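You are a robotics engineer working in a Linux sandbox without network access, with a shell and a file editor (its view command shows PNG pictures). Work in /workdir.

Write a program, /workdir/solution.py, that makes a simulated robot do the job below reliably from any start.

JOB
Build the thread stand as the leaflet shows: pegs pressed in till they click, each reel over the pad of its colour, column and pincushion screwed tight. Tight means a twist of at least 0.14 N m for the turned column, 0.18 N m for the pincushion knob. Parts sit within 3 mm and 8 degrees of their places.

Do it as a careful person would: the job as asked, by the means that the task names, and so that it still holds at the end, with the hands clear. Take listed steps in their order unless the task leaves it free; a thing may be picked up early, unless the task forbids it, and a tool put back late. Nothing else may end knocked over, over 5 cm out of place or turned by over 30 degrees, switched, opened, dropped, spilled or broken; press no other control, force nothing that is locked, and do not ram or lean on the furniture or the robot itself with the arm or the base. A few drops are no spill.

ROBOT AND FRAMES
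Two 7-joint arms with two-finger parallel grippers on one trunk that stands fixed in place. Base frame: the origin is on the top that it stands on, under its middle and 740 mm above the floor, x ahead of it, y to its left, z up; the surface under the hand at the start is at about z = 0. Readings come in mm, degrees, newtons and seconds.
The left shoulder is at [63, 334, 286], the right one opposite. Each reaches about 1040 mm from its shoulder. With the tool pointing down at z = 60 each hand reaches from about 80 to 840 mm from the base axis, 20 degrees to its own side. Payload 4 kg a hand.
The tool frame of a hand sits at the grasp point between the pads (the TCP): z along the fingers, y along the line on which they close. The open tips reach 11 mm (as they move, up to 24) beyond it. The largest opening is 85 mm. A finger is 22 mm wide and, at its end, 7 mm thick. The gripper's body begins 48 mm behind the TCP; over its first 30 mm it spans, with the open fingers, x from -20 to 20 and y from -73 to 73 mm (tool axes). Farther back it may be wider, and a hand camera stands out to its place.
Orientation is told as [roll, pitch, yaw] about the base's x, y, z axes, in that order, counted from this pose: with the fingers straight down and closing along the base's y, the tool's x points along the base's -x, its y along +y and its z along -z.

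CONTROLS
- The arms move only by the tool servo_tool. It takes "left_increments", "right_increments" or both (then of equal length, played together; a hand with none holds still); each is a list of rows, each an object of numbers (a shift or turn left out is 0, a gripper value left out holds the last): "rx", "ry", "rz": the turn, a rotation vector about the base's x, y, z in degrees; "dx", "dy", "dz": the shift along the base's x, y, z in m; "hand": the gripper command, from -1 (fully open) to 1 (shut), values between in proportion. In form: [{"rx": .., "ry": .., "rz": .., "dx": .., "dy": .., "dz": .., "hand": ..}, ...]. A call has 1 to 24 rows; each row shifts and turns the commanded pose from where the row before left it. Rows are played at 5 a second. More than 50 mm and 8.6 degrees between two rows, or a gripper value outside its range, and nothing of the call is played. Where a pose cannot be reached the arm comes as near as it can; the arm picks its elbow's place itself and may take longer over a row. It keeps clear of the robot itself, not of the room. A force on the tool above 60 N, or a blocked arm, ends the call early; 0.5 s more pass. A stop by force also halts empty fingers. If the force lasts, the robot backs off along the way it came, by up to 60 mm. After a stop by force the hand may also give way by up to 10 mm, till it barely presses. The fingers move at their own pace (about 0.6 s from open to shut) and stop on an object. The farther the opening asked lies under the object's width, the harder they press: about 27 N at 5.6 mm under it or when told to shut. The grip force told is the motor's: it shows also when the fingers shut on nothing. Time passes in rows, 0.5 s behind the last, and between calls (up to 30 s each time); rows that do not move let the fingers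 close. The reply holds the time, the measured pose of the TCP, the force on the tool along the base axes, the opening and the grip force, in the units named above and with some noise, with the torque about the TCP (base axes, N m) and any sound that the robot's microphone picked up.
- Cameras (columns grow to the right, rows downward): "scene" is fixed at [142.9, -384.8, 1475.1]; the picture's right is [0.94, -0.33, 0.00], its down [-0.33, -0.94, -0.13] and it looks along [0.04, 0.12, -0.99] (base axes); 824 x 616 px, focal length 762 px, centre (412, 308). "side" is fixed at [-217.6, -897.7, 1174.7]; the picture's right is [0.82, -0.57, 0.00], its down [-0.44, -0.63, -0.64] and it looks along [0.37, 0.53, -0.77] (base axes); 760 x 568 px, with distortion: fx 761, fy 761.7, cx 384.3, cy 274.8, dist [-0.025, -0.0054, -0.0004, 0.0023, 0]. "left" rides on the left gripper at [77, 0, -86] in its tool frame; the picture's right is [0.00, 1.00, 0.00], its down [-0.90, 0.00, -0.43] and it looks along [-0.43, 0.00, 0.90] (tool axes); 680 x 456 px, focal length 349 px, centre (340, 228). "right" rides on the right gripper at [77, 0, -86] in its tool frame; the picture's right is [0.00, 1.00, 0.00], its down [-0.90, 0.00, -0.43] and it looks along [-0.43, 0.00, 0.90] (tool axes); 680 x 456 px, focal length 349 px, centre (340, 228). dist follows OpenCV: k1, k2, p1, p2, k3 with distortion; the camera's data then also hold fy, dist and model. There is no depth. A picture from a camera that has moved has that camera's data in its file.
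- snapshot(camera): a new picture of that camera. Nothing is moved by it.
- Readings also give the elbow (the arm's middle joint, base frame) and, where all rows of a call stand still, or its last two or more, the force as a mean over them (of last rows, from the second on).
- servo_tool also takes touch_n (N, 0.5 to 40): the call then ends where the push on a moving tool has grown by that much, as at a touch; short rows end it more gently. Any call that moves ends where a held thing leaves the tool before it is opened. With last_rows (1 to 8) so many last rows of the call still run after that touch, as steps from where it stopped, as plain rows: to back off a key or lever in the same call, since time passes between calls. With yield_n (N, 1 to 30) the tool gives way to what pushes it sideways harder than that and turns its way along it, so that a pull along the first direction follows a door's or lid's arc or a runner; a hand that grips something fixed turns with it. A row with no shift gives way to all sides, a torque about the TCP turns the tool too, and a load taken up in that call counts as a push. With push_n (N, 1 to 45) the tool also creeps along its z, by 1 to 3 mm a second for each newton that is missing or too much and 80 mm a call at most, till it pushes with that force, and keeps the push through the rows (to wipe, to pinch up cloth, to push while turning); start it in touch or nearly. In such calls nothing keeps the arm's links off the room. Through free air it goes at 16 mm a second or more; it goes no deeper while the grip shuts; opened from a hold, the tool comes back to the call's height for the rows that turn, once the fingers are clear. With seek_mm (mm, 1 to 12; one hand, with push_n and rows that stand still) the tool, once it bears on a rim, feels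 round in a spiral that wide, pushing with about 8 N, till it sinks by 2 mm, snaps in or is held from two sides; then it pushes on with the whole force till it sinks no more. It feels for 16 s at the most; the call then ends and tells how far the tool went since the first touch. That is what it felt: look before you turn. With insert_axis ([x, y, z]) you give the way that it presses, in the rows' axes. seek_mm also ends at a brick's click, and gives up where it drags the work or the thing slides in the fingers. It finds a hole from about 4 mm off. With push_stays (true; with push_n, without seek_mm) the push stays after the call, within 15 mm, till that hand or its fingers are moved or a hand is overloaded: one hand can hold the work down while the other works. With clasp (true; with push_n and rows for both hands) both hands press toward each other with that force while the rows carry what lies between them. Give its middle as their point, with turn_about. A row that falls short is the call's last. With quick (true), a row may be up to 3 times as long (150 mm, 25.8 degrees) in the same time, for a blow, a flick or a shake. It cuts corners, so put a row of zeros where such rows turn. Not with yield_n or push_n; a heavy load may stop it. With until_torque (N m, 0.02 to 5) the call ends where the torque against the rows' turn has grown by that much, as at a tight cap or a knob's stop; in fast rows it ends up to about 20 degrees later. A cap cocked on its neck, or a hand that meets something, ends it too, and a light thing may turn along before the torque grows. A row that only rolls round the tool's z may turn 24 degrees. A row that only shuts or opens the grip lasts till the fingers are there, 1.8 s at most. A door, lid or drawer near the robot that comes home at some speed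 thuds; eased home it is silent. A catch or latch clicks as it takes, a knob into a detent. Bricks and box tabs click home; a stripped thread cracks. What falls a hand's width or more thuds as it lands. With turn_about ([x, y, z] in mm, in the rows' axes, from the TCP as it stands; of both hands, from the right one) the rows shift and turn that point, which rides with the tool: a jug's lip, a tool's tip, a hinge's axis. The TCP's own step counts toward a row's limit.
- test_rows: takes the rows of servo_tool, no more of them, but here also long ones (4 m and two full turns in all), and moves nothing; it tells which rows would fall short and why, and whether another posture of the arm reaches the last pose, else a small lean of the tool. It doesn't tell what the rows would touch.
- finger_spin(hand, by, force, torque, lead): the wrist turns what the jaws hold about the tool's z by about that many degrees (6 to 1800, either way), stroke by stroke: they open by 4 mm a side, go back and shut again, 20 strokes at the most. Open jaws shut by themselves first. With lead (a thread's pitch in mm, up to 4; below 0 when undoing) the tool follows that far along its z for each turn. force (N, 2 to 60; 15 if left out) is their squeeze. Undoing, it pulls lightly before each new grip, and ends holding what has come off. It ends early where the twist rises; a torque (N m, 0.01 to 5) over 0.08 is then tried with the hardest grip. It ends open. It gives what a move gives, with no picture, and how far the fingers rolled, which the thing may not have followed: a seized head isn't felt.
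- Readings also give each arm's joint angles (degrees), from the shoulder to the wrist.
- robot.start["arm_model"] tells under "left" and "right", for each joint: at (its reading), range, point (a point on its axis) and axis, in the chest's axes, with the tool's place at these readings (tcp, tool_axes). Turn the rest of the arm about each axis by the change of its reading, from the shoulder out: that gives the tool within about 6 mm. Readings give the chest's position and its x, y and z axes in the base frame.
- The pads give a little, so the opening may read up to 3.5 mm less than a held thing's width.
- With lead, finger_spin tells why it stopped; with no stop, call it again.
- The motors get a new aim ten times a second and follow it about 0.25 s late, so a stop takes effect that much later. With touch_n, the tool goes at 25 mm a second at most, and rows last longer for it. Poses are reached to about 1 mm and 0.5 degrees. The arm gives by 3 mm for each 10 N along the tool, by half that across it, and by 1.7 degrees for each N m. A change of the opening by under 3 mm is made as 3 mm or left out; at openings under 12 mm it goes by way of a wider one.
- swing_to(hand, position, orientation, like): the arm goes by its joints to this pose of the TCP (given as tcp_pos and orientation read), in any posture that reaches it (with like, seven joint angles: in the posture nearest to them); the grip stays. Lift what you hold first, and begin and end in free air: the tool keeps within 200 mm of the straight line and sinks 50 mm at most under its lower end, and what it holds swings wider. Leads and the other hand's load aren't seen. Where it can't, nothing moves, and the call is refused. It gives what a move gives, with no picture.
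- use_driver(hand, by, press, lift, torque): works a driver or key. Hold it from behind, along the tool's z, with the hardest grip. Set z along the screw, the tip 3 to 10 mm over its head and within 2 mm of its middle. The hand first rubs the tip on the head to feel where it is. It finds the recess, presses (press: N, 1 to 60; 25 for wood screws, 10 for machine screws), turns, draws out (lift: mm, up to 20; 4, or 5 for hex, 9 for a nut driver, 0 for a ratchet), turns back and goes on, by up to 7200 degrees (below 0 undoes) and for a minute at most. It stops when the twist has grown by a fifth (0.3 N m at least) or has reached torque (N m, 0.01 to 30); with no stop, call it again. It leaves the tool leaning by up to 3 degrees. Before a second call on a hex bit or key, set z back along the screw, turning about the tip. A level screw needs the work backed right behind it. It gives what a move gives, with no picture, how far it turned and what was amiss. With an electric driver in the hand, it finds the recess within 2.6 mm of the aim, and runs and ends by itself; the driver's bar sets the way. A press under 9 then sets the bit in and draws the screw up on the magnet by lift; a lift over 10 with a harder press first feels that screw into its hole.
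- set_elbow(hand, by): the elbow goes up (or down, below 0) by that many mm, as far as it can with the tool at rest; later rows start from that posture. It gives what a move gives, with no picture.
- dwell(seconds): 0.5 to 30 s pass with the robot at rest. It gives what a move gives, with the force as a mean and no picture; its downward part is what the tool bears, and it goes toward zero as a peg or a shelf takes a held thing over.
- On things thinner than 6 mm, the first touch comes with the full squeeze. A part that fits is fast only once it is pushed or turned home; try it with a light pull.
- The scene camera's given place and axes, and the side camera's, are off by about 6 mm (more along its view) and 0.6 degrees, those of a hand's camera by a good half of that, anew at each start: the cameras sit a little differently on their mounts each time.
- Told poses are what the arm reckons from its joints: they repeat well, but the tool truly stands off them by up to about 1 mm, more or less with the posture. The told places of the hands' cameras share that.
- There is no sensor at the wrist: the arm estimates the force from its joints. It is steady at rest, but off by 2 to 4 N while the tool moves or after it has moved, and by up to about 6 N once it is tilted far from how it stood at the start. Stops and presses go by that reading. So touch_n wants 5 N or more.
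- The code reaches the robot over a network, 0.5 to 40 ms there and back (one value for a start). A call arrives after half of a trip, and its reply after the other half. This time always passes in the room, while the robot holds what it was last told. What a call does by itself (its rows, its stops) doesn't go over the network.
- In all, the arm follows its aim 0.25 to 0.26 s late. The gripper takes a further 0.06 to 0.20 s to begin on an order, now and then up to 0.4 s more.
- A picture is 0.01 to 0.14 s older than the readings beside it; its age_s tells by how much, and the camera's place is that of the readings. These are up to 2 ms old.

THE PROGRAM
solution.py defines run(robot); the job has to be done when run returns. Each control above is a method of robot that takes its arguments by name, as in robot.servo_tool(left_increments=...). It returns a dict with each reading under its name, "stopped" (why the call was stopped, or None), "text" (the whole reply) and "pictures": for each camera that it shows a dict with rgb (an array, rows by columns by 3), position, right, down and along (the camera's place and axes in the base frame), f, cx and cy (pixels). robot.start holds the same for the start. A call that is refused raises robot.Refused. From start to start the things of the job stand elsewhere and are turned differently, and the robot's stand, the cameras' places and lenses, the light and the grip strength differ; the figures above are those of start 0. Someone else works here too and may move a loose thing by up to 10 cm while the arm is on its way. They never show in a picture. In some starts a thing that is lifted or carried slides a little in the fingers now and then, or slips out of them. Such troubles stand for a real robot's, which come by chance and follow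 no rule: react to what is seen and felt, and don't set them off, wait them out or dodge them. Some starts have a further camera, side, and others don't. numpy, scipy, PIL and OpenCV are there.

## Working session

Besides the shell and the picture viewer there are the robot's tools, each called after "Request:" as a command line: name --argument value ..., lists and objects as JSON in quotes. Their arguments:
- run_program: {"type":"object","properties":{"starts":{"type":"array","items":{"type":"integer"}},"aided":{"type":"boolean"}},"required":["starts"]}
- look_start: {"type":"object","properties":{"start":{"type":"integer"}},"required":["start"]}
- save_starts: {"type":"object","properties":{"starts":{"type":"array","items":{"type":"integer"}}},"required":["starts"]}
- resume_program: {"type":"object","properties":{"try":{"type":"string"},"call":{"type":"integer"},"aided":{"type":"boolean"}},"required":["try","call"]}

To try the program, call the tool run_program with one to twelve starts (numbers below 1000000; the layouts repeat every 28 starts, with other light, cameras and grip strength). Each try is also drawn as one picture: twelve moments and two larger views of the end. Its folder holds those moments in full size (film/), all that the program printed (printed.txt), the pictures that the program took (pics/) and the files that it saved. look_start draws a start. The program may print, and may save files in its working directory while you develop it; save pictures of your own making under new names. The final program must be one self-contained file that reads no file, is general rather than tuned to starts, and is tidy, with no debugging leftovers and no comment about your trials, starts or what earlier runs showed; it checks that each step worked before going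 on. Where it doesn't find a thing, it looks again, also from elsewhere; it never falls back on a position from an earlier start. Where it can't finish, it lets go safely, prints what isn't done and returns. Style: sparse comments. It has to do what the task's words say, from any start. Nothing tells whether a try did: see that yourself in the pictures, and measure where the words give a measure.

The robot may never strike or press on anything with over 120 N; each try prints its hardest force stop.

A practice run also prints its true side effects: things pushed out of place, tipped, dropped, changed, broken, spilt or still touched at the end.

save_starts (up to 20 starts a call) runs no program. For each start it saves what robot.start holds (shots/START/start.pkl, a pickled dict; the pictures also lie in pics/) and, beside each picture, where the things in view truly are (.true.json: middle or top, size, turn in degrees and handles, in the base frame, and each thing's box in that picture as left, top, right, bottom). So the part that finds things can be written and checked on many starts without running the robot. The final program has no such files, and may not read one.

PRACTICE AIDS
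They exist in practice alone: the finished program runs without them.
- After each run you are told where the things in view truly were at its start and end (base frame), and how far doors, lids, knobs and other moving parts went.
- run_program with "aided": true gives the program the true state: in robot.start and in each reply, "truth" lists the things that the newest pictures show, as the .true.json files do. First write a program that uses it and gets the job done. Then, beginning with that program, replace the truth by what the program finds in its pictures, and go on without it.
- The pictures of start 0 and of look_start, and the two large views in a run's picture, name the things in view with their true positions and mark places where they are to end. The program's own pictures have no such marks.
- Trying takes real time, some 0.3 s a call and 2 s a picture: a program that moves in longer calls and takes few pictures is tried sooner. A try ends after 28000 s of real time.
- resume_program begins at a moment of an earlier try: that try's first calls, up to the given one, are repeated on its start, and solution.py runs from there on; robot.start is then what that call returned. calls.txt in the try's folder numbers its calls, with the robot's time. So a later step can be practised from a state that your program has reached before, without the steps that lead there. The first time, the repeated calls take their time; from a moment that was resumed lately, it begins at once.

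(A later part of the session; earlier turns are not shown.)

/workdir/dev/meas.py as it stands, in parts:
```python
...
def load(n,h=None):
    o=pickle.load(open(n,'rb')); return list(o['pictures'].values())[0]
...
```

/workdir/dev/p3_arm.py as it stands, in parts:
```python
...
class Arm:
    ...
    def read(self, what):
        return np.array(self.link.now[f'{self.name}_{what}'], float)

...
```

Request:
run_program --starts '[56,57,58,59,60,61,62,63,64,65,66,67]' --aided true

```text
start 56: the program ran to its end; ended at 69 s after 43 calls; force stops 0; side effects: none; picture: runs/009_start56/film.png
truly, at the start (base frame, mm): thread stand foot middle [358.0, -146.0, 18.0], turned 97.0 degrees; red cotton reel middle [381.0, 148.0, 31.0], turned 84.0 degrees; yellow cotton reel middle [152.0, 214.0, 23.0], turned -110.0 degrees; green cotton reel middle [324.0, 261.0, 23.0], turned -54.0 degrees; blue cotton reel middle [222.0, 33.0, 31.0], turned 61.0 degrees; white cotton reel middle [159.0, 126.0, 23.0], turned 177.0 degrees; pin dish middle [324.0, -586.0, 14.0], turned -34.0 degrees; wooden peg middle [225.0, -330.0, 42.0], turned -90.0 degrees; wooden peg middle [225.0, -380.0, 42.0], turned -90.0 degrees; wooden peg middle [225.0, -430.0, 42.0], turned -90.0 degrees; wooden peg middle [225.0, -480.0, 42.0], turned -90.0 degrees; wooden peg middle [225.0, -530.0, 42.0], turned -90.0 degrees; turned column middle [300.0, -330.0, 63.0], turned -90.0 degrees; pincushion knob middle [380.0, -346.0, 33.0], turned -164.0 degrees; thread stand leaflet middle [611.0, -169.0, 133.0], turned -88.0 degrees; thread stand board middle [330.0, -430.0, 12.0], turned -90.0 degrees
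truly, at the end (base frame, mm): thread stand foot middle [358.0, -146.0, 18.0], turned 97.0 degrees; red cotton reel middle [381.0, 148.0, 31.0], turned 84.0 degrees; yellow cotton reel middle [152.0, 214.0, 23.0], turned -110.0 degrees; green cotton reel middle [324.0, 261.0, 23.0], turned -54.0 degrees; blue cotton reel middle [222.0, 33.0, 31.0], turned 61.0 degrees; white cotton reel middle [159.0, 126.0, 23.0], turned 177.0 degrees; pin dish middle [324.0, -586.0, 14.0], turned -34.0 degrees; wooden peg middle [225.0, -330.0, 42.0], turned -90.0 degrees; wooden peg middle [225.0, -380.0, 42.0], turned -90.0 degrees; wooden peg middle [225.0, -430.0, 42.0], turned -90.0 degrees; wooden peg middle [225.0, -480.0, 42.0], turned -90.0 degrees; wooden peg middle [225.0, -530.0, 42.0], turned -90.0 degrees; turned column middle [300.0, -330.0, 63.0], turned -90.0 degrees; pincushion knob middle [380.0, -346.0, 33.0], turned -164.0 degrees; thread stand board middle [330.0, -430.0, 12.0], turned -90.0 degrees; reel board middle [330.0, 100.0, 9.0], turned -90.0 degrees
11.0 right A [ 359.9 -280.3  310. ] [ 54.4  -1.3  45.1 107.    0.7  73.9  -9.6] astray 8
22.9 left A [360.3 280.2 310.1] [ 29.8  -0.2  20.7 106.3   0.1  74.   -9.2] astray 6
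TROUBLE the left arm fell short [ 368.6 -163.   230. ] [ 379.5 -158.6  256.3]
TROUBLE the left arm was stopped: stopped in row 2 (left hand): the arm was blocked (hand on the other arm); the commanded pose is now the measured one [ 358. -146.  170.] [ 382.2 -158.4  250.5]
done 69.2

start 57: the program ran to its end; ended at 69 s after 40 calls; force stops 0; side effects: none; picture: runs/009_start57/film.png
truly, at the start (base frame, mm): thread stand foot middle [267.0, 188.0, 18.0], turned -87.0 degrees; red cotton reel middle [247.0, 605.0, 26.0], turned -105.0 degrees; yellow cotton reel middle [215.0, 517.0, 31.0], turned 149.0 degrees; green cotton reel middle [252.0, 350.0, 31.0], turned 165.0 degrees; blue cotton reel middle [170.0, 404.0, 31.0], turned -25.0 degrees; white cotton reel middle [110.0, 531.0, 23.0], turned 175.0 degrees; pin dish middle [271.0, -220.0, 15.0], turned -142.0 degrees; wooden peg middle [175.0, 20.0, 42.0], turned -90.0 degrees; wooden peg middle [175.0, -30.0, 42.0], turned -90.0 degrees; wooden peg middle [175.0, -80.0, 42.0], turned -90.0 degrees; wooden peg middle [175.0, -130.0, 42.0], turned -90.0 degrees; wooden peg middle [175.0, -180.0, 42.0], turned -90.0 degrees; turned column middle [250.0, 20.0, 63.0], turned -90.0 degrees; pincushion knob middle [358.0, -35.0, 33.0], turned 42.0 degrees; thread stand leaflet middle [565.0, 157.0, 133.0], turned -90.0 degrees; thread stand board middle [280.0, -80.0, 12.0], turned -90.0 degrees
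truly, at the end (base frame, mm): thread stand foot middle [267.0, 188.0, 18.0], turned -87.0 degrees; red cotton reel middle [247.0, 605.0, 26.0], turned -105.0 degrees; yellow cotton reel middle [215.0, 517.0, 31.0], turned 149.0 degrees; green cotton reel middle [252.0, 350.0, 31.0], turned 165.0 degrees; blue cotton reel middle [170.0, 404.0, 31.0], turned -25.0 degrees; white cotton reel middle [110.0, 531.0, 23.0], turned 175.0 degrees; pin dish middle [271.0, -220.0, 15.0], turned -142.0 degrees; wooden peg middle [175.0, 20.0, 42.0], turned -90.0 degrees; wooden peg middle [175.0, -30.0, 42.0], turned -90.0 degrees; wooden peg middle [175.0, -80.0, 42.0], turned -90.0 degrees; wooden peg middle [175.0, -130.0, 42.0], turned -90.0 degrees; wooden peg middle [175.0, -180.0, 42.0], turned -90.0 degrees; turned column middle [250.0, 20.0, 63.0], turned -90.0 degrees; pincushion knob middle [358.0, -35.0, 33.0], turned 42.0 degrees; reel board middle [280.0, 450.0, 9.0], turned -90.0 degrees; thread stand board middle [280.0, -80.0, 12.0], turned -90.0 degrees
11.7 left A [360.  279.8 310.3] [ 45.6  -0.8  36.2 106.7   0.6  74.   -9.4] astray 6
22.9 right A [ 359.9 -280.   309.9] [ 18.9  -0.1   9.6 106.2   0.   73.8  -9. ] astray 5
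done 69.3

start 58: the program ran to its end; ended at 69 s after 40 calls; force stops 0; side effects: none; picture: runs/009_start58/film.png
truly, at the start (base frame, mm): thread stand foot middle [292.0, -70.0, 18.0], turned 73.0 degrees; red cotton reel middle [359.0, 211.0, 31.0], turned -113.0 degrees; yellow cotton reel middle [160.0, 235.0, 23.0], turned 95.0 degrees; green cotton reel middle [377.0, 280.0, 31.0], turned 133.0 degrees; blue cotton reel middle [157.0, 174.0, 15.0], turned 78.0 degrees; pin dish middle [302.0, -451.0, 16.0], turned -89.0 degrees; wooden peg middle [225.0, -230.0, 42.0], turned -90.0 degrees; wooden peg middle [225.0, -280.0, 42.0], turned -90.0 degrees; wooden peg middle [225.0, -330.0, 42.0], turned -90.0 degrees; wooden peg middle [225.0, -380.0, 42.0], turned -90.0 degrees; wooden peg middle [225.0, -430.0, 42.0], turned -90.0 degrees; turned column middle [300.0, -230.0, 63.0], turned -90.0 degrees; pincushion knob middle [391.0, -220.0, 33.0], turned -128.0 degrees; thread stand board middle [330.0, -330.0, 12.0], turned -90.0 degrees; thread stand leaflet middle [603.0, -21.0, 133.0], turned -84.0 degrees; reel board middle [330.0, 200.0, 9.0], turned -90.0 degrees
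truly, at the end (base frame, mm): thread stand foot middle [292.0, -70.0, 18.0], turned 73.0 degrees; red cotton reel middle [359.0, 211.0, 31.0], turned -113.0 degrees; yellow cotton reel middle [160.0, 235.0, 23.0], turned 95.0 degrees; green cotton reel middle [377.0, 280.0, 31.0], turned 133.0 degrees; blue cotton reel middle [157.0, 174.0, 15.0], turned 78.0 degrees; white cotton reel middle [164.0, 298.0, 15.0], turned -95.0 degrees; pin dish middle [302.0, -451.0, 16.0], turned -89.0 degrees; wooden peg middle [225.0, -230.0, 42.0], turned -90.0 degrees; wooden peg middle [225.0, -280.0, 42.0], turned -90.0 degrees; wooden peg middle [225.0, -330.0, 42.0], turned -90.0 degrees; wooden peg middle [225.0, -380.0, 42.0], turned -90.0 degrees; wooden peg middle [225.0, -430.0, 42.0], turned -90.0 degrees; turned column middle [300.0, -230.0, 63.0], turned -90.0 degrees; pincushion knob middle [391.0, -220.0, 33.0], turned -128.0 degrees; thread stand board middle [330.0, -330.0, 12.0], turned -90.0 degrees; reel board middle [330.0, 200.0, 9.0], turned -90.0 degrees
11.1 right A [ 359.8 -280.2  309.4] [ 48.   -0.9  38.7 106.9   0.6  73.9  -9.5] astray 6
22.6 left A [359.7 280.  310.2] [ 19.7   0.1  10.6 106.    0.   74.1  -9.3] astray 6
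done 68.6

start 59: the program ran to its end; ended at 69 s after 40 calls; force stops 0; side effects: none; picture: runs/009_start59/film.png
truly, at the start (base frame, mm): thread stand foot middle [299.0, 135.0, 18.0], turned -65.0 degrees; red cotton reel middle [292.0, 510.0, 31.0], turned 12.0 degrees; yellow cotton reel middle [156.0, 530.0, 23.0], turned -125.0 degrees; green cotton reel middle [296.0, 276.0, 31.0], turned -26.0 degrees; blue cotton reel middle [162.0, 356.0, 16.0], turned 95.0 degrees; white cotton reel middle [147.0, 441.0, 23.0], turned 33.0 degrees; pin dish middle [319.0, -264.0, 16.0], turned 177.0 degrees; wooden peg middle [225.0, -30.0, 42.0], turned -90.0 degrees; wooden peg middle [225.0, -80.0, 42.0], turned -90.0 degrees; wooden peg middle [225.0, -130.0, 42.0], turned -90.0 degrees; wooden peg middle [225.0, -180.0, 42.0], turned -90.0 degrees; wooden peg middle [225.0, -230.0, 42.0], turned -90.0 degrees; turned column middle [300.0, -30.0, 63.0], turned -90.0 degrees; pincushion knob middle [344.0, -98.0, 33.0], turned -113.0 degrees; thread stand leaflet middle [589.0, 220.0, 133.0], turned -93.0 degrees; thread stand board middle [330.0, -130.0, 12.0], turned -90.0 degrees
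truly, at the end (base frame, mm): thread stand foot middle [299.0, 135.0, 18.0], turned -65.0 degrees; red cotton reel middle [292.0, 510.0, 31.0], turned 12.0 degrees; yellow cotton reel middle [156.0, 530.0, 23.0], turned -125.0 degrees; green cotton reel middle [296.0, 276.0, 31.0], turned -26.0 degrees; blue cotton reel middle [162.0, 356.0, 16.0], turned 95.0 degrees; white cotton reel middle [147.0, 441.0, 23.0], turned 33.0 degrees; pin dish middle [319.0, -264.0, 16.0], turned 177.0 degrees; wooden peg middle [225.0, -30.0, 42.0], turned -90.0 degrees; wooden peg middle [225.0, -80.0, 42.0], turned -90.0 degrees; wooden peg middle [225.0, -130.0, 42.0], turned -90.0 degrees; wooden peg middle [225.0, -180.0, 42.0], turned -90.0 degrees; wooden peg middle [225.0, -230.0, 42.0], turned -90.0 degrees; turned column middle [300.0, -30.0, 63.0], turned -90.0 degrees; pincushion knob middle [344.0, -98.0, 33.0], turned -113.0 degrees; reel board middle [330.0, 400.0, 9.0], turned -90.0 degrees; thread stand board middle [330.0, -130.0, 12.0], turned -90.0 degrees
11.9 left A [359.9 280.3 309.9] [-21.4   1.3 -30.7 105.    0.4  73.8  -9.3] astray 8
23.5 right A [ 359.8 -280.4  310. ] [-19.1   1.3 -28.9 104.9   0.9  74.1  -9.9] astray 8
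done 69.3

start 60: the program ran to its end; ended at 61 s after 36 calls; force stops 0; side effects: none; picture: runs/009_start60/film.png
truly, at the start (base frame, mm): thread stand foot middle [220.0, -20.0, 18.0], turned -80.0 degrees; red cotton reel middle [277.0, 312.0, 31.0], turned 158.0 degrees; yellow cotton reel middle [161.0, 318.0, 31.0], turned -161.0 degrees; green cotton reel middle [336.0, 183.0, 31.0], turned -154.0 degrees; blue cotton reel middle [66.0, 160.0, 23.0], turned 40.0 degrees; white cotton reel middle [225.0, 369.0, 31.0], turned 37.0 degrees; pin dish middle [265.0, -439.0, 13.0], turned 142.0 degrees; wooden peg middle [175.0, -180.0, 42.0], turned -90.0 degrees; wooden peg middle [175.0, -230.0, 42.0], turned -90.0 degrees; wooden peg middle [175.0, -280.0, 42.0], turned -90.0 degrees; wooden peg middle [175.0, -330.0, 42.0], turned -90.0 degrees; wooden peg middle [175.0, -380.0, 42.0], turned -90.0 degrees; turned column middle [250.0, -180.0, 63.0], turned -90.0 degrees; pincushion knob middle [313.0, -280.0, 33.0], turned 94.0 degrees; thread stand leaflet middle [531.0, 81.0, 133.0], turned -89.0 degrees; thread stand board middle [280.0, -280.0, 12.0], turned -90.0 degrees
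truly, at the end (base frame, mm): thread stand foot middle [220.0, -20.0, 18.0], turned -80.0 degrees; red cotton reel middle [277.0, 312.0, 31.0], turned 158.0 degrees; yellow cotton reel middle [161.0, 318.0, 31.0], turned -161.0 degrees; green cotton reel middle [336.0, 183.0, 31.0], turned -154.0 degrees; blue cotton reel middle [66.0, 160.0, 23.0], turned 40.0 degrees; white cotton reel middle [225.0, 369.0, 31.0], turned 37.0 degrees; pin dish middle [265.0, -439.0, 13.0], turned 142.0 degrees; wooden peg middle [175.0, -180.0, 42.0], turned -90.0 degrees; wooden peg middle [175.0, -230.0, 42.0], turned -90.0 degrees; wooden peg middle [175.0, -280.0, 42.0], turned -90.0 degrees; wooden peg middle [175.0, -330.0, 42.0], turned -90.0 degrees; wooden peg middle [175.0, -380.0, 42.0], turned -90.0 degrees; turned column middle [250.0, -180.0, 63.0], turned -90.0 degrees; pincushion knob middle [313.0, -280.0, 33.0], turned 94.0 degrees; thread stand board middle [280.0, -280.0, 12.0], turned -90.0 degrees; reel board middle [280.0, 250.0, 9.0], turned -90.0 degrees
11.4 right A [ 360.1 -280.3  309.6] [  8.8   0.4  -0.2 105.8  -0.1  73.9  -9.3] astray 5
23.3 left A [360.1 279.8 310.4] [  5.5   0.5  -3.7 105.5  -0.1  74.2  -8.8] astray 6
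done 61.5

start 61: the program crashed; ended at 33 s after 22 calls; force stops 0; side effects: none; picture: runs/009_start61/film.png
truly, at the start (base frame, mm): thread stand foot middle [339.0, -171.0, 18.0], turned -163.0 degrees; red cotton reel middle [302.0, 199.0, 31.0], turned -96.0 degrees; yellow cotton reel middle [201.0, 218.0, 31.0], turned 123.0 degrees; green cotton reel middle [381.0, -2.0, 31.0], turned 180.0 degrees; blue cotton reel middle [146.0, 23.0, 23.0], turned -19.0 degrees; white cotton reel middle [157.0, 107.0, 15.0], turned 102.0 degrees; pin dish middle [319.0, -536.0, 16.0], turned -178.0 degrees; wooden peg middle [225.0, -330.0, 42.0], turned -90.0 degrees; wooden peg middle [225.0, -380.0, 42.0], turned -90.0 degrees; wooden peg middle [225.0, -430.0, 42.0], turned -90.0 degrees; wooden peg middle [225.0, -480.0, 42.0], turned -90.0 degrees; wooden peg middle [225.0, -530.0, 42.0], turned -90.0 degrees; turned column middle [300.0, -330.0, 63.0], turned -90.0 degrees; pincushion knob middle [394.0, -352.0, 33.0], turned 75.0 degrees; thread stand leaflet middle [596.0, -88.0, 133.0], turned -96.0 degrees; thread stand board middle [330.0, -430.0, 12.0], turned -90.0 degrees
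truly, at the end (base frame, mm): thread stand foot middle [339.0, -171.0, 18.0], turned -163.0 degrees; red cotton reel middle [302.0, 199.0, 31.0], turned -96.0 degrees; yellow cotton reel middle [201.0, 218.0, 31.0], turned 123.0 degrees; green cotton reel middle [381.0, -2.0, 31.0], turned 180.0 degrees; blue cotton reel middle [146.0, 23.0, 23.0], turned -19.0 degrees; white cotton reel middle [157.0, 107.0, 15.0], turned 102.0 degrees; pin dish middle [319.0, -536.0, 16.0], turned -178.0 degrees; wooden peg middle [225.0, -330.0, 42.0], turned -90.0 degrees; wooden peg middle [225.0, -380.0, 42.0], turned -90.0 degrees; wooden peg middle [225.0, -430.0, 42.0], turned -90.0 degrees; wooden peg middle [225.0, -480.0, 42.0], turned -90.0 degrees; wooden peg middle [225.0, -530.0, 42.0], turned -90.0 degrees; turned column middle [300.0, -330.0, 63.0], turned -90.0 degrees; pincushion knob middle [394.0, -352.0, 33.0], turned 75.0 degrees; thread stand leaflet middle [596.0, -88.0, 133.0], turned -96.0 degrees; thread stand board middle [330.0, -430.0, 12.0], turned -90.0 degrees
11.2 right A [ 359.9 -279.8  310.3] [ -2.9   0.6 -12.1 105.5   0.   73.9  -9.4] astray 6
22.4 left A [360.  280.2 309.5] [ 22.9   0.1  13.7 106.1   0.1  74.   -9. ] astray 5
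TROUBLE the left arm fell short [ 348.7 -188.5  230. ] [ 357.6 -176.   252.2]
TROUBLE the left arm fell short [ 339. -171.  170.] [ 358.4 -175.9  243.3]
TROUBLE the left arm fell short [ 329.3 -173.4  150. ] [ 358.3 -175.9  243.2]
Traceback (most recent call last):
  File "solution.py", line 414, in run
    arm.travel(arm.line(arm.aim, arm.shifted(UP * 120)))
    ~~~~~~~~~~^^^^^^^^^^^^^^^^^^^^^^^^^^^^^^^^^^^^^^^^^^
  File "solution.py", line 342, in travel
    raise Trouble(f'the {self.name} arm fell short')
<run_path>.Trouble: the left arm fell short

start 62: the program ran to its end; ended at 68 s after 40 calls; force stops 0; side effects: none; picture: runs/009_start62/film.png
truly, at the start (base frame, mm): thread stand foot middle [282.0, -112.0, 18.0], turned 113.0 degrees; red cotton reel middle [327.0, 174.0, 31.0], turned 12.0 degrees; yellow cotton reel middle [176.0, 276.0, 31.0], turned 14.0 degrees; green cotton reel middle [236.0, 327.0, 15.0], turned -178.0 degrees; blue cotton reel middle [74.0, 85.0, 23.0], turned 47.0 degrees; white cotton reel middle [179.0, 192.0, 31.0], turned -81.0 degrees; pin dish middle [265.0, -458.0, 16.0], turned -90.0 degrees; wooden peg middle [175.0, -280.0, 42.0], turned -90.0 degrees; wooden peg middle [175.0, -330.0, 42.0], turned -90.0 degrees; wooden peg middle [175.0, -380.0, 42.0], turned -90.0 degrees; wooden peg middle [175.0, -430.0, 42.0], turned -90.0 degrees; wooden peg middle [175.0, -480.0, 42.0], turned -90.0 degrees; turned column middle [250.0, -280.0, 63.0], turned -90.0 degrees; pincushion knob middle [336.0, -319.0, 33.0], turned 147.0 degrees; thread stand leaflet middle [539.0, -82.0, 133.0], turned -91.0 degrees; thread stand board middle [280.0, -380.0, 12.0], turned -90.0 degrees
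truly, at the end (base frame, mm): thread stand foot middle [282.0, -112.0, 18.0], turned 113.0 degrees; red cotton reel middle [327.0, 174.0, 31.0], turned 12.0 degrees; yellow cotton reel middle [176.0, 276.0, 31.0], turned 14.0 degrees; green cotton reel middle [236.0, 327.0, 15.0], turned -178.0 degrees; blue cotton reel middle [74.0, 85.0, 23.0], turned 47.0 degrees; white cotton reel middle [179.0, 192.0, 31.0], turned -81.0 degrees; pin dish middle [265.0, -458.0, 16.0], turned -90.0 degrees; wooden peg middle [175.0, -280.0, 42.0], turned -90.0 degrees; wooden peg middle [175.0, -330.0, 42.0], turned -90.0 degrees; wooden peg middle [175.0, -380.0, 42.0], turned -90.0 degrees; wooden peg middle [175.0, -430.0, 42.0], turned -90.0 degrees; wooden peg middle [175.0, -480.0, 42.0], turned -90.0 degrees; turned column middle [250.0, -280.0, 63.0], turned -90.0 degrees; pincushion knob middle [336.0, -319.0, 33.0], turned 147.0 degrees; thread stand board middle [280.0, -380.0, 12.0], turned -90.0 degrees; reel board middle [280.0, 150.0, 9.0], turned -90.0 degrees
10.7 right A [ 360.  -279.9  309.7] [ 34.5  -0.5  25.3 106.6   0.1  73.8  -9.4] astray 6
22.2 left A [359.7 280.3 309.8] [ 22.6   0.   13.6 106.1  -0.1  74.1  -8.8] astray 6
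done 68.2

start 63: the program ran to its end; ended at 68 s after 40 calls; force stops 0; side effects: none; picture: runs/009_start63/film.png
truly, at the start (base frame, mm): thread stand foot middle [275.0, -112.0, 18.0], turned 134.0 degrees; red cotton reel middle [343.0, 169.0, 31.0], turned -71.0 degrees; yellow cotton reel middle [98.0, 139.0, 23.0], turned -43.0 degrees; green cotton reel middle [237.0, 217.0, 31.0], turned 41.0 degrees; blue cotton reel middle [114.0, 30.0, 23.0], turned 114.0 degrees; white cotton reel middle [198.0, 320.0, 15.0], turned 4.0 degrees; pin dish middle [265.0, -458.0, 16.0], turned -90.0 degrees; wooden peg middle [175.0, -280.0, 42.0], turned -90.0 degrees; wooden peg middle [175.0, -330.0, 42.0], turned -90.0 degrees; wooden peg middle [175.0, -380.0, 42.0], turned -90.0 degrees; wooden peg middle [175.0, -430.0, 42.0], turned -90.0 degrees; wooden peg middle [175.0, -480.0, 42.0], turned -90.0 degrees; turned column middle [250.0, -280.0, 63.0], turned -90.0 degrees; pincushion knob middle [340.0, -312.0, 33.0], turned 49.0 degrees; thread stand leaflet middle [557.0, -145.0, 133.0], turned -88.0 degrees; thread stand board middle [280.0, -380.0, 12.0], turned -90.0 degrees
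truly, at the end (base frame, mm): thread stand foot middle [275.0, -112.0, 18.0], turned 134.0 degrees; red cotton reel middle [343.0, 169.0, 31.0], turned -71.0 degrees; yellow cotton reel middle [98.0, 139.0, 23.0], turned -43.0 degrees; green cotton reel middle [237.0, 217.0, 31.0], turned 41.0 degrees; blue cotton reel middle [114.0, 30.0, 23.0], turned 114.0 degrees; white cotton reel middle [198.0, 320.0, 15.0], turned 4.0 degrees; pin dish middle [265.0, -458.0, 16.0], turned -90.0 degrees; wooden peg middle [175.0, -280.0, 42.0], turned -90.0 degrees; wooden peg middle [175.0, -330.0, 42.0], turned -90.0 degrees; wooden peg middle [175.0, -380.0, 42.0], turned -90.0 degrees; wooden peg middle [175.0, -430.0, 42.0], turned -90.0 degrees; wooden peg middle [175.0, -480.0, 42.0], turned -90.0 degrees; turned column middle [250.0, -280.0, 63.0], turned -90.0 degrees; pincushion knob middle [340.0, -312.0, 33.0], turned 49.0 degrees; thread stand board middle [280.0, -380.0, 12.0], turned -90.0 degrees; reel board middle [280.0, 150.0, 9.0], turned -90.0 degrees
11.0 right A [ 360.1 -280.   309.8] [  8.1   0.5  -1.  105.6  -0.1  74.2  -9.1] astray 6
22.8 left A [360.3 279.8 309.8] [ 28.7  -0.3  19.5 106.4   0.   73.8  -9.2] astray 6
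done 68.3

start 64: the program crashed; ended at 33 s after 21 calls; force stops 0; side effects: none; picture: runs/009_start64/film.png
truly, at the start (base frame, mm): thread stand foot middle [354.0, -163.0, 18.0], turned 156.0 degrees; red cotton reel middle [313.0, 184.0, 31.0], turned -131.0 degrees; yellow cotton reel middle [141.0, 199.0, 23.0], turned -152.0 degrees; green cotton reel middle [406.0, 3.0, 31.0], turned 84.0 degrees; blue cotton reel middle [159.0, 34.0, 15.0], turned 90.0 degrees; white cotton reel middle [211.0, 167.0, 31.0], turned -108.0 degrees; pin dish middle [300.0, -586.0, 14.0], turned 173.0 degrees; wooden peg middle [225.0, -330.0, 42.0], turned -90.0 degrees; wooden peg middle [225.0, -380.0, 42.0], turned -90.0 degrees; wooden peg middle [225.0, -430.0, 42.0], turned -90.0 degrees; wooden peg middle [225.0, -480.0, 42.0], turned -90.0 degrees; wooden peg middle [225.0, -530.0, 42.0], turned -90.0 degrees; turned column middle [300.0, -330.0, 63.0], turned -90.0 degrees; pincushion knob middle [414.0, -495.0, 33.0], turned -160.0 degrees; thread stand leaflet middle [592.0, -95.0, 133.0], turned -90.0 degrees; reel board middle [330.0, 100.0, 9.0], turned -90.0 degrees
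truly, at the end (base frame, mm): thread stand foot middle [354.0, -163.0, 18.0], turned 156.0 degrees; red cotton reel middle [313.0, 184.0, 31.0], turned -131.0 degrees; yellow cotton reel middle [141.0, 199.0, 23.0], turned -152.0 degrees; green cotton reel middle [406.0, 3.0, 31.0], turned 84.0 degrees; blue cotton reel middle [159.0, 34.0, 15.0], turned 90.0 degrees; white cotton reel middle [211.0, 167.0, 31.0], turned -108.0 degrees; pin dish middle [300.0, -586.0, 14.0], turned 173.0 degrees; wooden peg middle [225.0, -330.0, 42.0], turned -90.0 degrees; wooden peg middle [225.0, -380.0, 42.0], turned -90.0 degrees; wooden peg middle [225.0, -430.0, 42.0], turned -90.0 degrees; wooden peg middle [225.0, -480.0, 42.0], turned -90.0 degrees; wooden peg middle [225.0, -530.0, 42.0], turned -90.0 degrees; turned column middle [300.0, -330.0, 63.0], turned -90.0 degrees; pincushion knob middle [414.0, -495.0, 33.0], turned -160.0 degrees; thread stand leaflet middle [592.0, -95.0, 133.0], turned -90.0 degrees; thread stand board middle [330.0, -430.0, 12.0], turned -90.0 degrees
11.2 right A [ 360.  -279.9  309.8] [  0.7   0.6  -8.8 105.5   0.2  73.9  -9.8] astray 5
22.9 left A [360.1 279.6 309.6] [ 18.5   0.    9.1 106.1   0.1  73.8  -9.2] astray 5
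TROUBLE the left arm fell short [ 364.2 -180.2  230. ] [ 369.9 -164.3  251.6]
TROUBLE the left arm fell short [ 354. -163.  170.] [ 373.5 -163.8  240. ]
TROUBLE the left arm fell short [ 344.4 -165.7  150. ] [ 372.6 -163.5  239.1]
Traceback (most recent call last):
  File "solution.py", line 414, in run
    arm.travel(arm.line(arm.aim, arm.shifted(UP * 120)))
    ~~~~~~~~~~^^^^^^^^^^^^^^^^^^^^^^^^^^^^^^^^^^^^^^^^^^
  File "solution.py", line 342, in travel
    raise Trouble(f'the {self.name} arm fell short')
<run_path>.Trouble: the left arm fell short

start 65: the program ran to its end; ended at 68 s after 40 calls; force stops 0; side effects: none; picture: runs/009_start65/film.png
truly, at the start (base frame, mm): thread stand foot middle [297.0, -69.0, 18.0], turned -84.0 degrees; red cotton reel middle [415.0, 126.0, 31.0], turned -25.0 degrees; yellow cotton reel middle [151.0, 241.0, 23.0], turned 99.0 degrees; green cotton reel middle [367.0, 195.0, 31.0], turned 147.0 degrees; blue cotton reel middle [151.0, 108.0, 23.0], turned -80.0 degrees; white cotton reel middle [206.0, 196.0, 31.0], turned 57.0 degrees; pin dish middle [315.0, -408.0, 16.0], turned -90.0 degrees; wooden peg middle [225.0, -230.0, 42.0], turned -90.0 degrees; wooden peg middle [225.0, -280.0, 42.0], turned -90.0 degrees; wooden peg middle [225.0, -330.0, 42.0], turned -90.0 degrees; wooden peg middle [225.0, -380.0, 42.0], turned -90.0 degrees; wooden peg middle [225.0, -430.0, 42.0], turned -90.0 degrees; turned column middle [300.0, -230.0, 63.0], turned -90.0 degrees; pincushion knob middle [373.0, -274.0, 33.0], turned -179.0 degrees; thread stand leaflet middle [589.0, -50.0, 133.0], turned -92.0 degrees; thread stand board middle [330.0, -330.0, 12.0], turned -90.0 degrees
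truly, at the end (base frame, mm): thread stand foot middle [297.0, -69.0, 18.0], turned -84.0 degrees; red cotton reel middle [415.0, 126.0, 31.0], turned -25.0 degrees; yellow cotton reel middle [151.0, 241.0, 23.0], turned 99.0 degrees; green cotton reel middle [367.0, 195.0, 31.0], turned 147.0 degrees; blue cotton reel middle [151.0, 108.0, 23.0], turned -80.0 degrees; white cotton reel middle [206.0, 196.0, 31.0], turned 57.0 degrees; pin dish middle [315.0, -408.0, 16.0], turned -90.0 degrees; wooden peg middle [225.0, -230.0, 42.0], turned -90.0 degrees; wooden peg middle [225.0, -280.0, 42.0], turned -90.0 degrees; wooden peg middle [225.0, -330.0, 42.0], turned -90.0 degrees; wooden peg middle [225.0, -380.0, 42.0], turned -90.0 degrees; wooden peg middle [225.0, -430.0, 42.0], turned -90.0 degrees; turned column middle [300.0, -230.0, 63.0], turned -90.0 degrees; pincushion knob middle [373.0, -274.0, 33.0], turned -179.0 degrees; thread stand board middle [330.0, -330.0, 12.0], turned -90.0 degrees; reel board middle [330.0, 200.0, 9.0], turned -90.0 degrees
11.3 right A [ 359.8 -280.2  309.4] [ 12.3   0.2   3.  106.    0.2  73.8  -9.4] astray 5
22.8 left A [359.9 279.7 310.2] [ 22.9  -0.1  13.5 106.2   0.1  73.8  -9.2] astray 5
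done 67.8

start 66: the program ran to its end; ended at 71 s after 41 calls; force stops 0; side effects: none; picture: runs/009_start66/film.png
truly, at the start (base frame, mm): thread stand foot middle [232.0, 253.0, 18.0], turned -180.0 degrees; red cotton reel middle [279.0, 529.0, 31.0], turned -8.0 degrees; yellow cotton reel middle [51.0, 611.0, 15.0], turned -97.0 degrees; green cotton reel middle [260.0, 636.0, 31.0], turned -19.0 degrees; blue cotton reel middle [11.0, 534.0, 23.0], turned -46.0 degrees; white cotton reel middle [164.0, 523.0, 31.0], turned 116.0 degrees; pin dish middle [215.0, -108.0, 16.0], turned -90.0 degrees; wooden peg middle [125.0, 70.0, 42.0], turned -90.0 degrees; wooden peg middle [125.0, 20.0, 42.0], turned -90.0 degrees; wooden peg middle [125.0, -30.0, 42.0], turned -90.0 degrees; wooden peg middle [125.0, -80.0, 42.0], turned -90.0 degrees; wooden peg middle [125.0, -130.0, 42.0], turned -90.0 degrees; turned column middle [200.0, 70.0, 63.0], turned -90.0 degrees; pincushion knob middle [229.0, -13.0, 33.0], turned 151.0 degrees; thread stand leaflet middle [484.0, 240.0, 133.0], turned -88.0 degrees; thread stand board middle [230.0, -30.0, 12.0], turned -90.0 degrees
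truly, at the end (base frame, mm): thread stand foot middle [232.0, 253.0, 18.0], turned -180.0 degrees; red cotton reel middle [279.0, 529.0, 31.0], turned -8.0 degrees; yellow cotton reel middle [51.0, 611.0, 15.0], turned -97.0 degrees; green cotton reel middle [260.0, 636.0, 31.0], turned -19.0 degrees; blue cotton reel middle [11.0, 534.0, 23.0], turned -46.0 degrees; white cotton reel middle [164.0, 523.0, 31.0], turned 116.0 degrees; pin dish middle [215.0, -108.0, 16.0], turned -90.0 degrees; wooden peg middle [125.0, 70.0, 42.0], turned -90.0 degrees; wooden peg middle [125.0, 20.0, 42.0], turned -90.0 degrees; wooden peg middle [125.0, -30.0, 42.0], turned -90.0 degrees; wooden peg middle [125.0, -80.0, 42.0], turned -90.0 degrees; wooden peg middle [125.0, -130.0, 42.0], turned -90.0 degrees; turned column middle [200.0, 70.0, 63.0], turned -90.0 degrees; pincushion knob middle [229.0, -13.0, 33.0], turned 151.0 degrees; reel board middle [224.0, 534.0, 9.0], turned -89.0 degrees; thread stand leaflet middle [484.0, 240.0, 133.0], turned -88.0 degrees
11.1 left A [359.9 280.4 309.8] [ 17.6   0.    8.4 106.1   0.1  73.9  -9.3] astray 5
22.8 right A [ 360.2 -280.1  309.6] [ 19.1  -0.1   9.9 106.2   0.   73.7  -9.2] astray 5
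done 70.6

start 67: the program ran to its end; ended at 69 s after 40 calls; force stops 0; side effects: none; picture: runs/009_start67/film.png
truly, at the start (base frame, mm): thread stand foot middle [267.0, -110.0, 18.0], turned -66.0 degrees; red cotton reel middle [237.0, 160.0, 31.0], turned 28.0 degrees; yellow cotton reel middle [122.0, 121.0, 23.0], turned 65.0 degrees; green cotton reel middle [307.0, 302.0, 23.0], turned -121.0 degrees; blue cotton reel middle [111.0, 42.0, 23.0], turned 178.0 degrees; white cotton reel middle [129.0, 239.0, 26.0], turned 124.0 degrees; pin dish middle [265.0, -458.0, 16.0], turned -90.0 degrees; wooden peg middle [175.0, -280.0, 42.0], turned -90.0 degrees; wooden peg middle [175.0, -330.0, 42.0], turned -90.0 degrees; wooden peg middle [175.0, -380.0, 42.0], turned -90.0 degrees; wooden peg middle [175.0, -430.0, 42.0], turned -90.0 degrees; wooden peg middle [175.0, -480.0, 42.0], turned -90.0 degrees; turned column middle [250.0, -280.0, 63.0], turned -90.0 degrees; pincushion knob middle [336.0, -366.0, 33.0], turned -110.0 degrees; thread stand leaflet middle [548.0, -94.0, 133.0], turned -86.0 degrees; thread stand board middle [280.0, -380.0, 12.0], turned -90.0 degrees
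truly, at the end (base frame, mm): thread stand foot middle [267.0, -110.0, 18.0], turned -66.0 degrees; red cotton reel middle [237.0, 160.0, 31.0], turned 28.0 degrees; yellow cotton reel middle [122.0, 121.0, 23.0], turned 65.0 degrees; green cotton reel middle [307.0, 302.0, 23.0], turned -121.0 degrees; blue cotton reel middle [111.0, 42.0, 23.0], turned 178.0 degrees; white cotton reel middle [129.0, 239.0, 26.0], turned 124.0 degrees; pin dish middle [265.0, -458.0, 16.0], turned -90.0 degrees; wooden peg middle [175.0, -280.0, 42.0], turned -90.0 degrees; wooden peg middle [175.0, -330.0, 42.0], turned -90.0 degrees; wooden peg middle [175.0, -380.0, 42.0], turned -90.0 degrees; wooden peg middle [175.0, -430.0, 42.0], turned -90.0 degrees; wooden peg middle [175.0, -480.0, 42.0], turned -90.0 degrees; turned column middle [250.0, -280.0, 63.0], turned -90.0 degrees; pincushion knob middle [336.0, -366.0, 33.0], turned -110.0 degrees; thread stand board middle [280.0, -380.0, 12.0], turned -90.0 degrees; reel board middle [280.0, 150.0, 9.0], turned -90.0 degrees
10.9 right A [ 360.3 -280.4  310.4] [ 35.   -0.5  25.7 106.5   0.3  73.9  -9.6] astray 5
23.2 left A [360.  279.8 310.1] [  5.6   0.3  -3.7 105.8   0.   73.9  -9.2] astray 5
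done 68.6
```

```bash
cd /workdir/dev; cat > data.py <<'E'
import glob,pickle,re
def load_runs(pattern='../runs/009_start*'):
    out={}
    for d in sorted(glob.glob(pattern)):
        try: D=pickle.load(open(d+'/shots.pkl','rb'))
        except Exception: continue
        s=int(re.search(r'start(\d+)',d).group(1))
        for sh in D['shots']:
            sh['cam']['rgb']=cv2.imdecode(sh['png'],1)[:,:,::-1].copy()
        out[s]=D['shots']
    return out
def merged_truth(shots):
    th={}
    for sh in shots:
        for t in sh['truth']:
            th[(t['name'],round(t['centre'][1]/10) if 'peg' in t['name'] else 0)]=t
    return list(th.values())
E
cat > t1.py <<'E'
exec(open('p1_geom.py').read()+open('p3_arm.py').read()+open('data.py').read())
R=load_runs()
ims=[]
for s,shots in R.items():
    for sh in shots:
        if sh['tag']=='B': ims.append(cv2.resize(sh['cam']['rgb'][::-1,::-1,::-1],None,fx=.58,fy=.58,interpolation=cv2.INTER_AREA))
cv2.imwrite('../my/m1.png',np.vstack([np.hstack(ims[i:i+4]) for i in range(0,20,4)]))
print({k:v for k,v in R[57][0]['cam'].items() if k!='rgb'})
print(set(tuple(sorted(sh['cam'])) for x in R.values() for sh in x), set((sh['cam']['f'],sh['cam']['rgb'].shape) for x in R.values() for sh in x))
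E
python3 t1.py
```

```text
{'position': array([437.3, 280.1, 396.7]), 'right': array([-0.003 , -1.    , -0.0024]), 'down': array([-0.9025,  0.0017,  0.4308]), 'along': array([-0.4308,  0.0034, -0.9025]), 'f': 349.0, 'cx': 340.0, 'cy': 228.0, 'age_s': 0.052}
{('age_s', 'along', 'cx', 'cy', 'down', 'f', 'position', 'rgb', 'right')} {(349.0, (456, 680, 3))}
```

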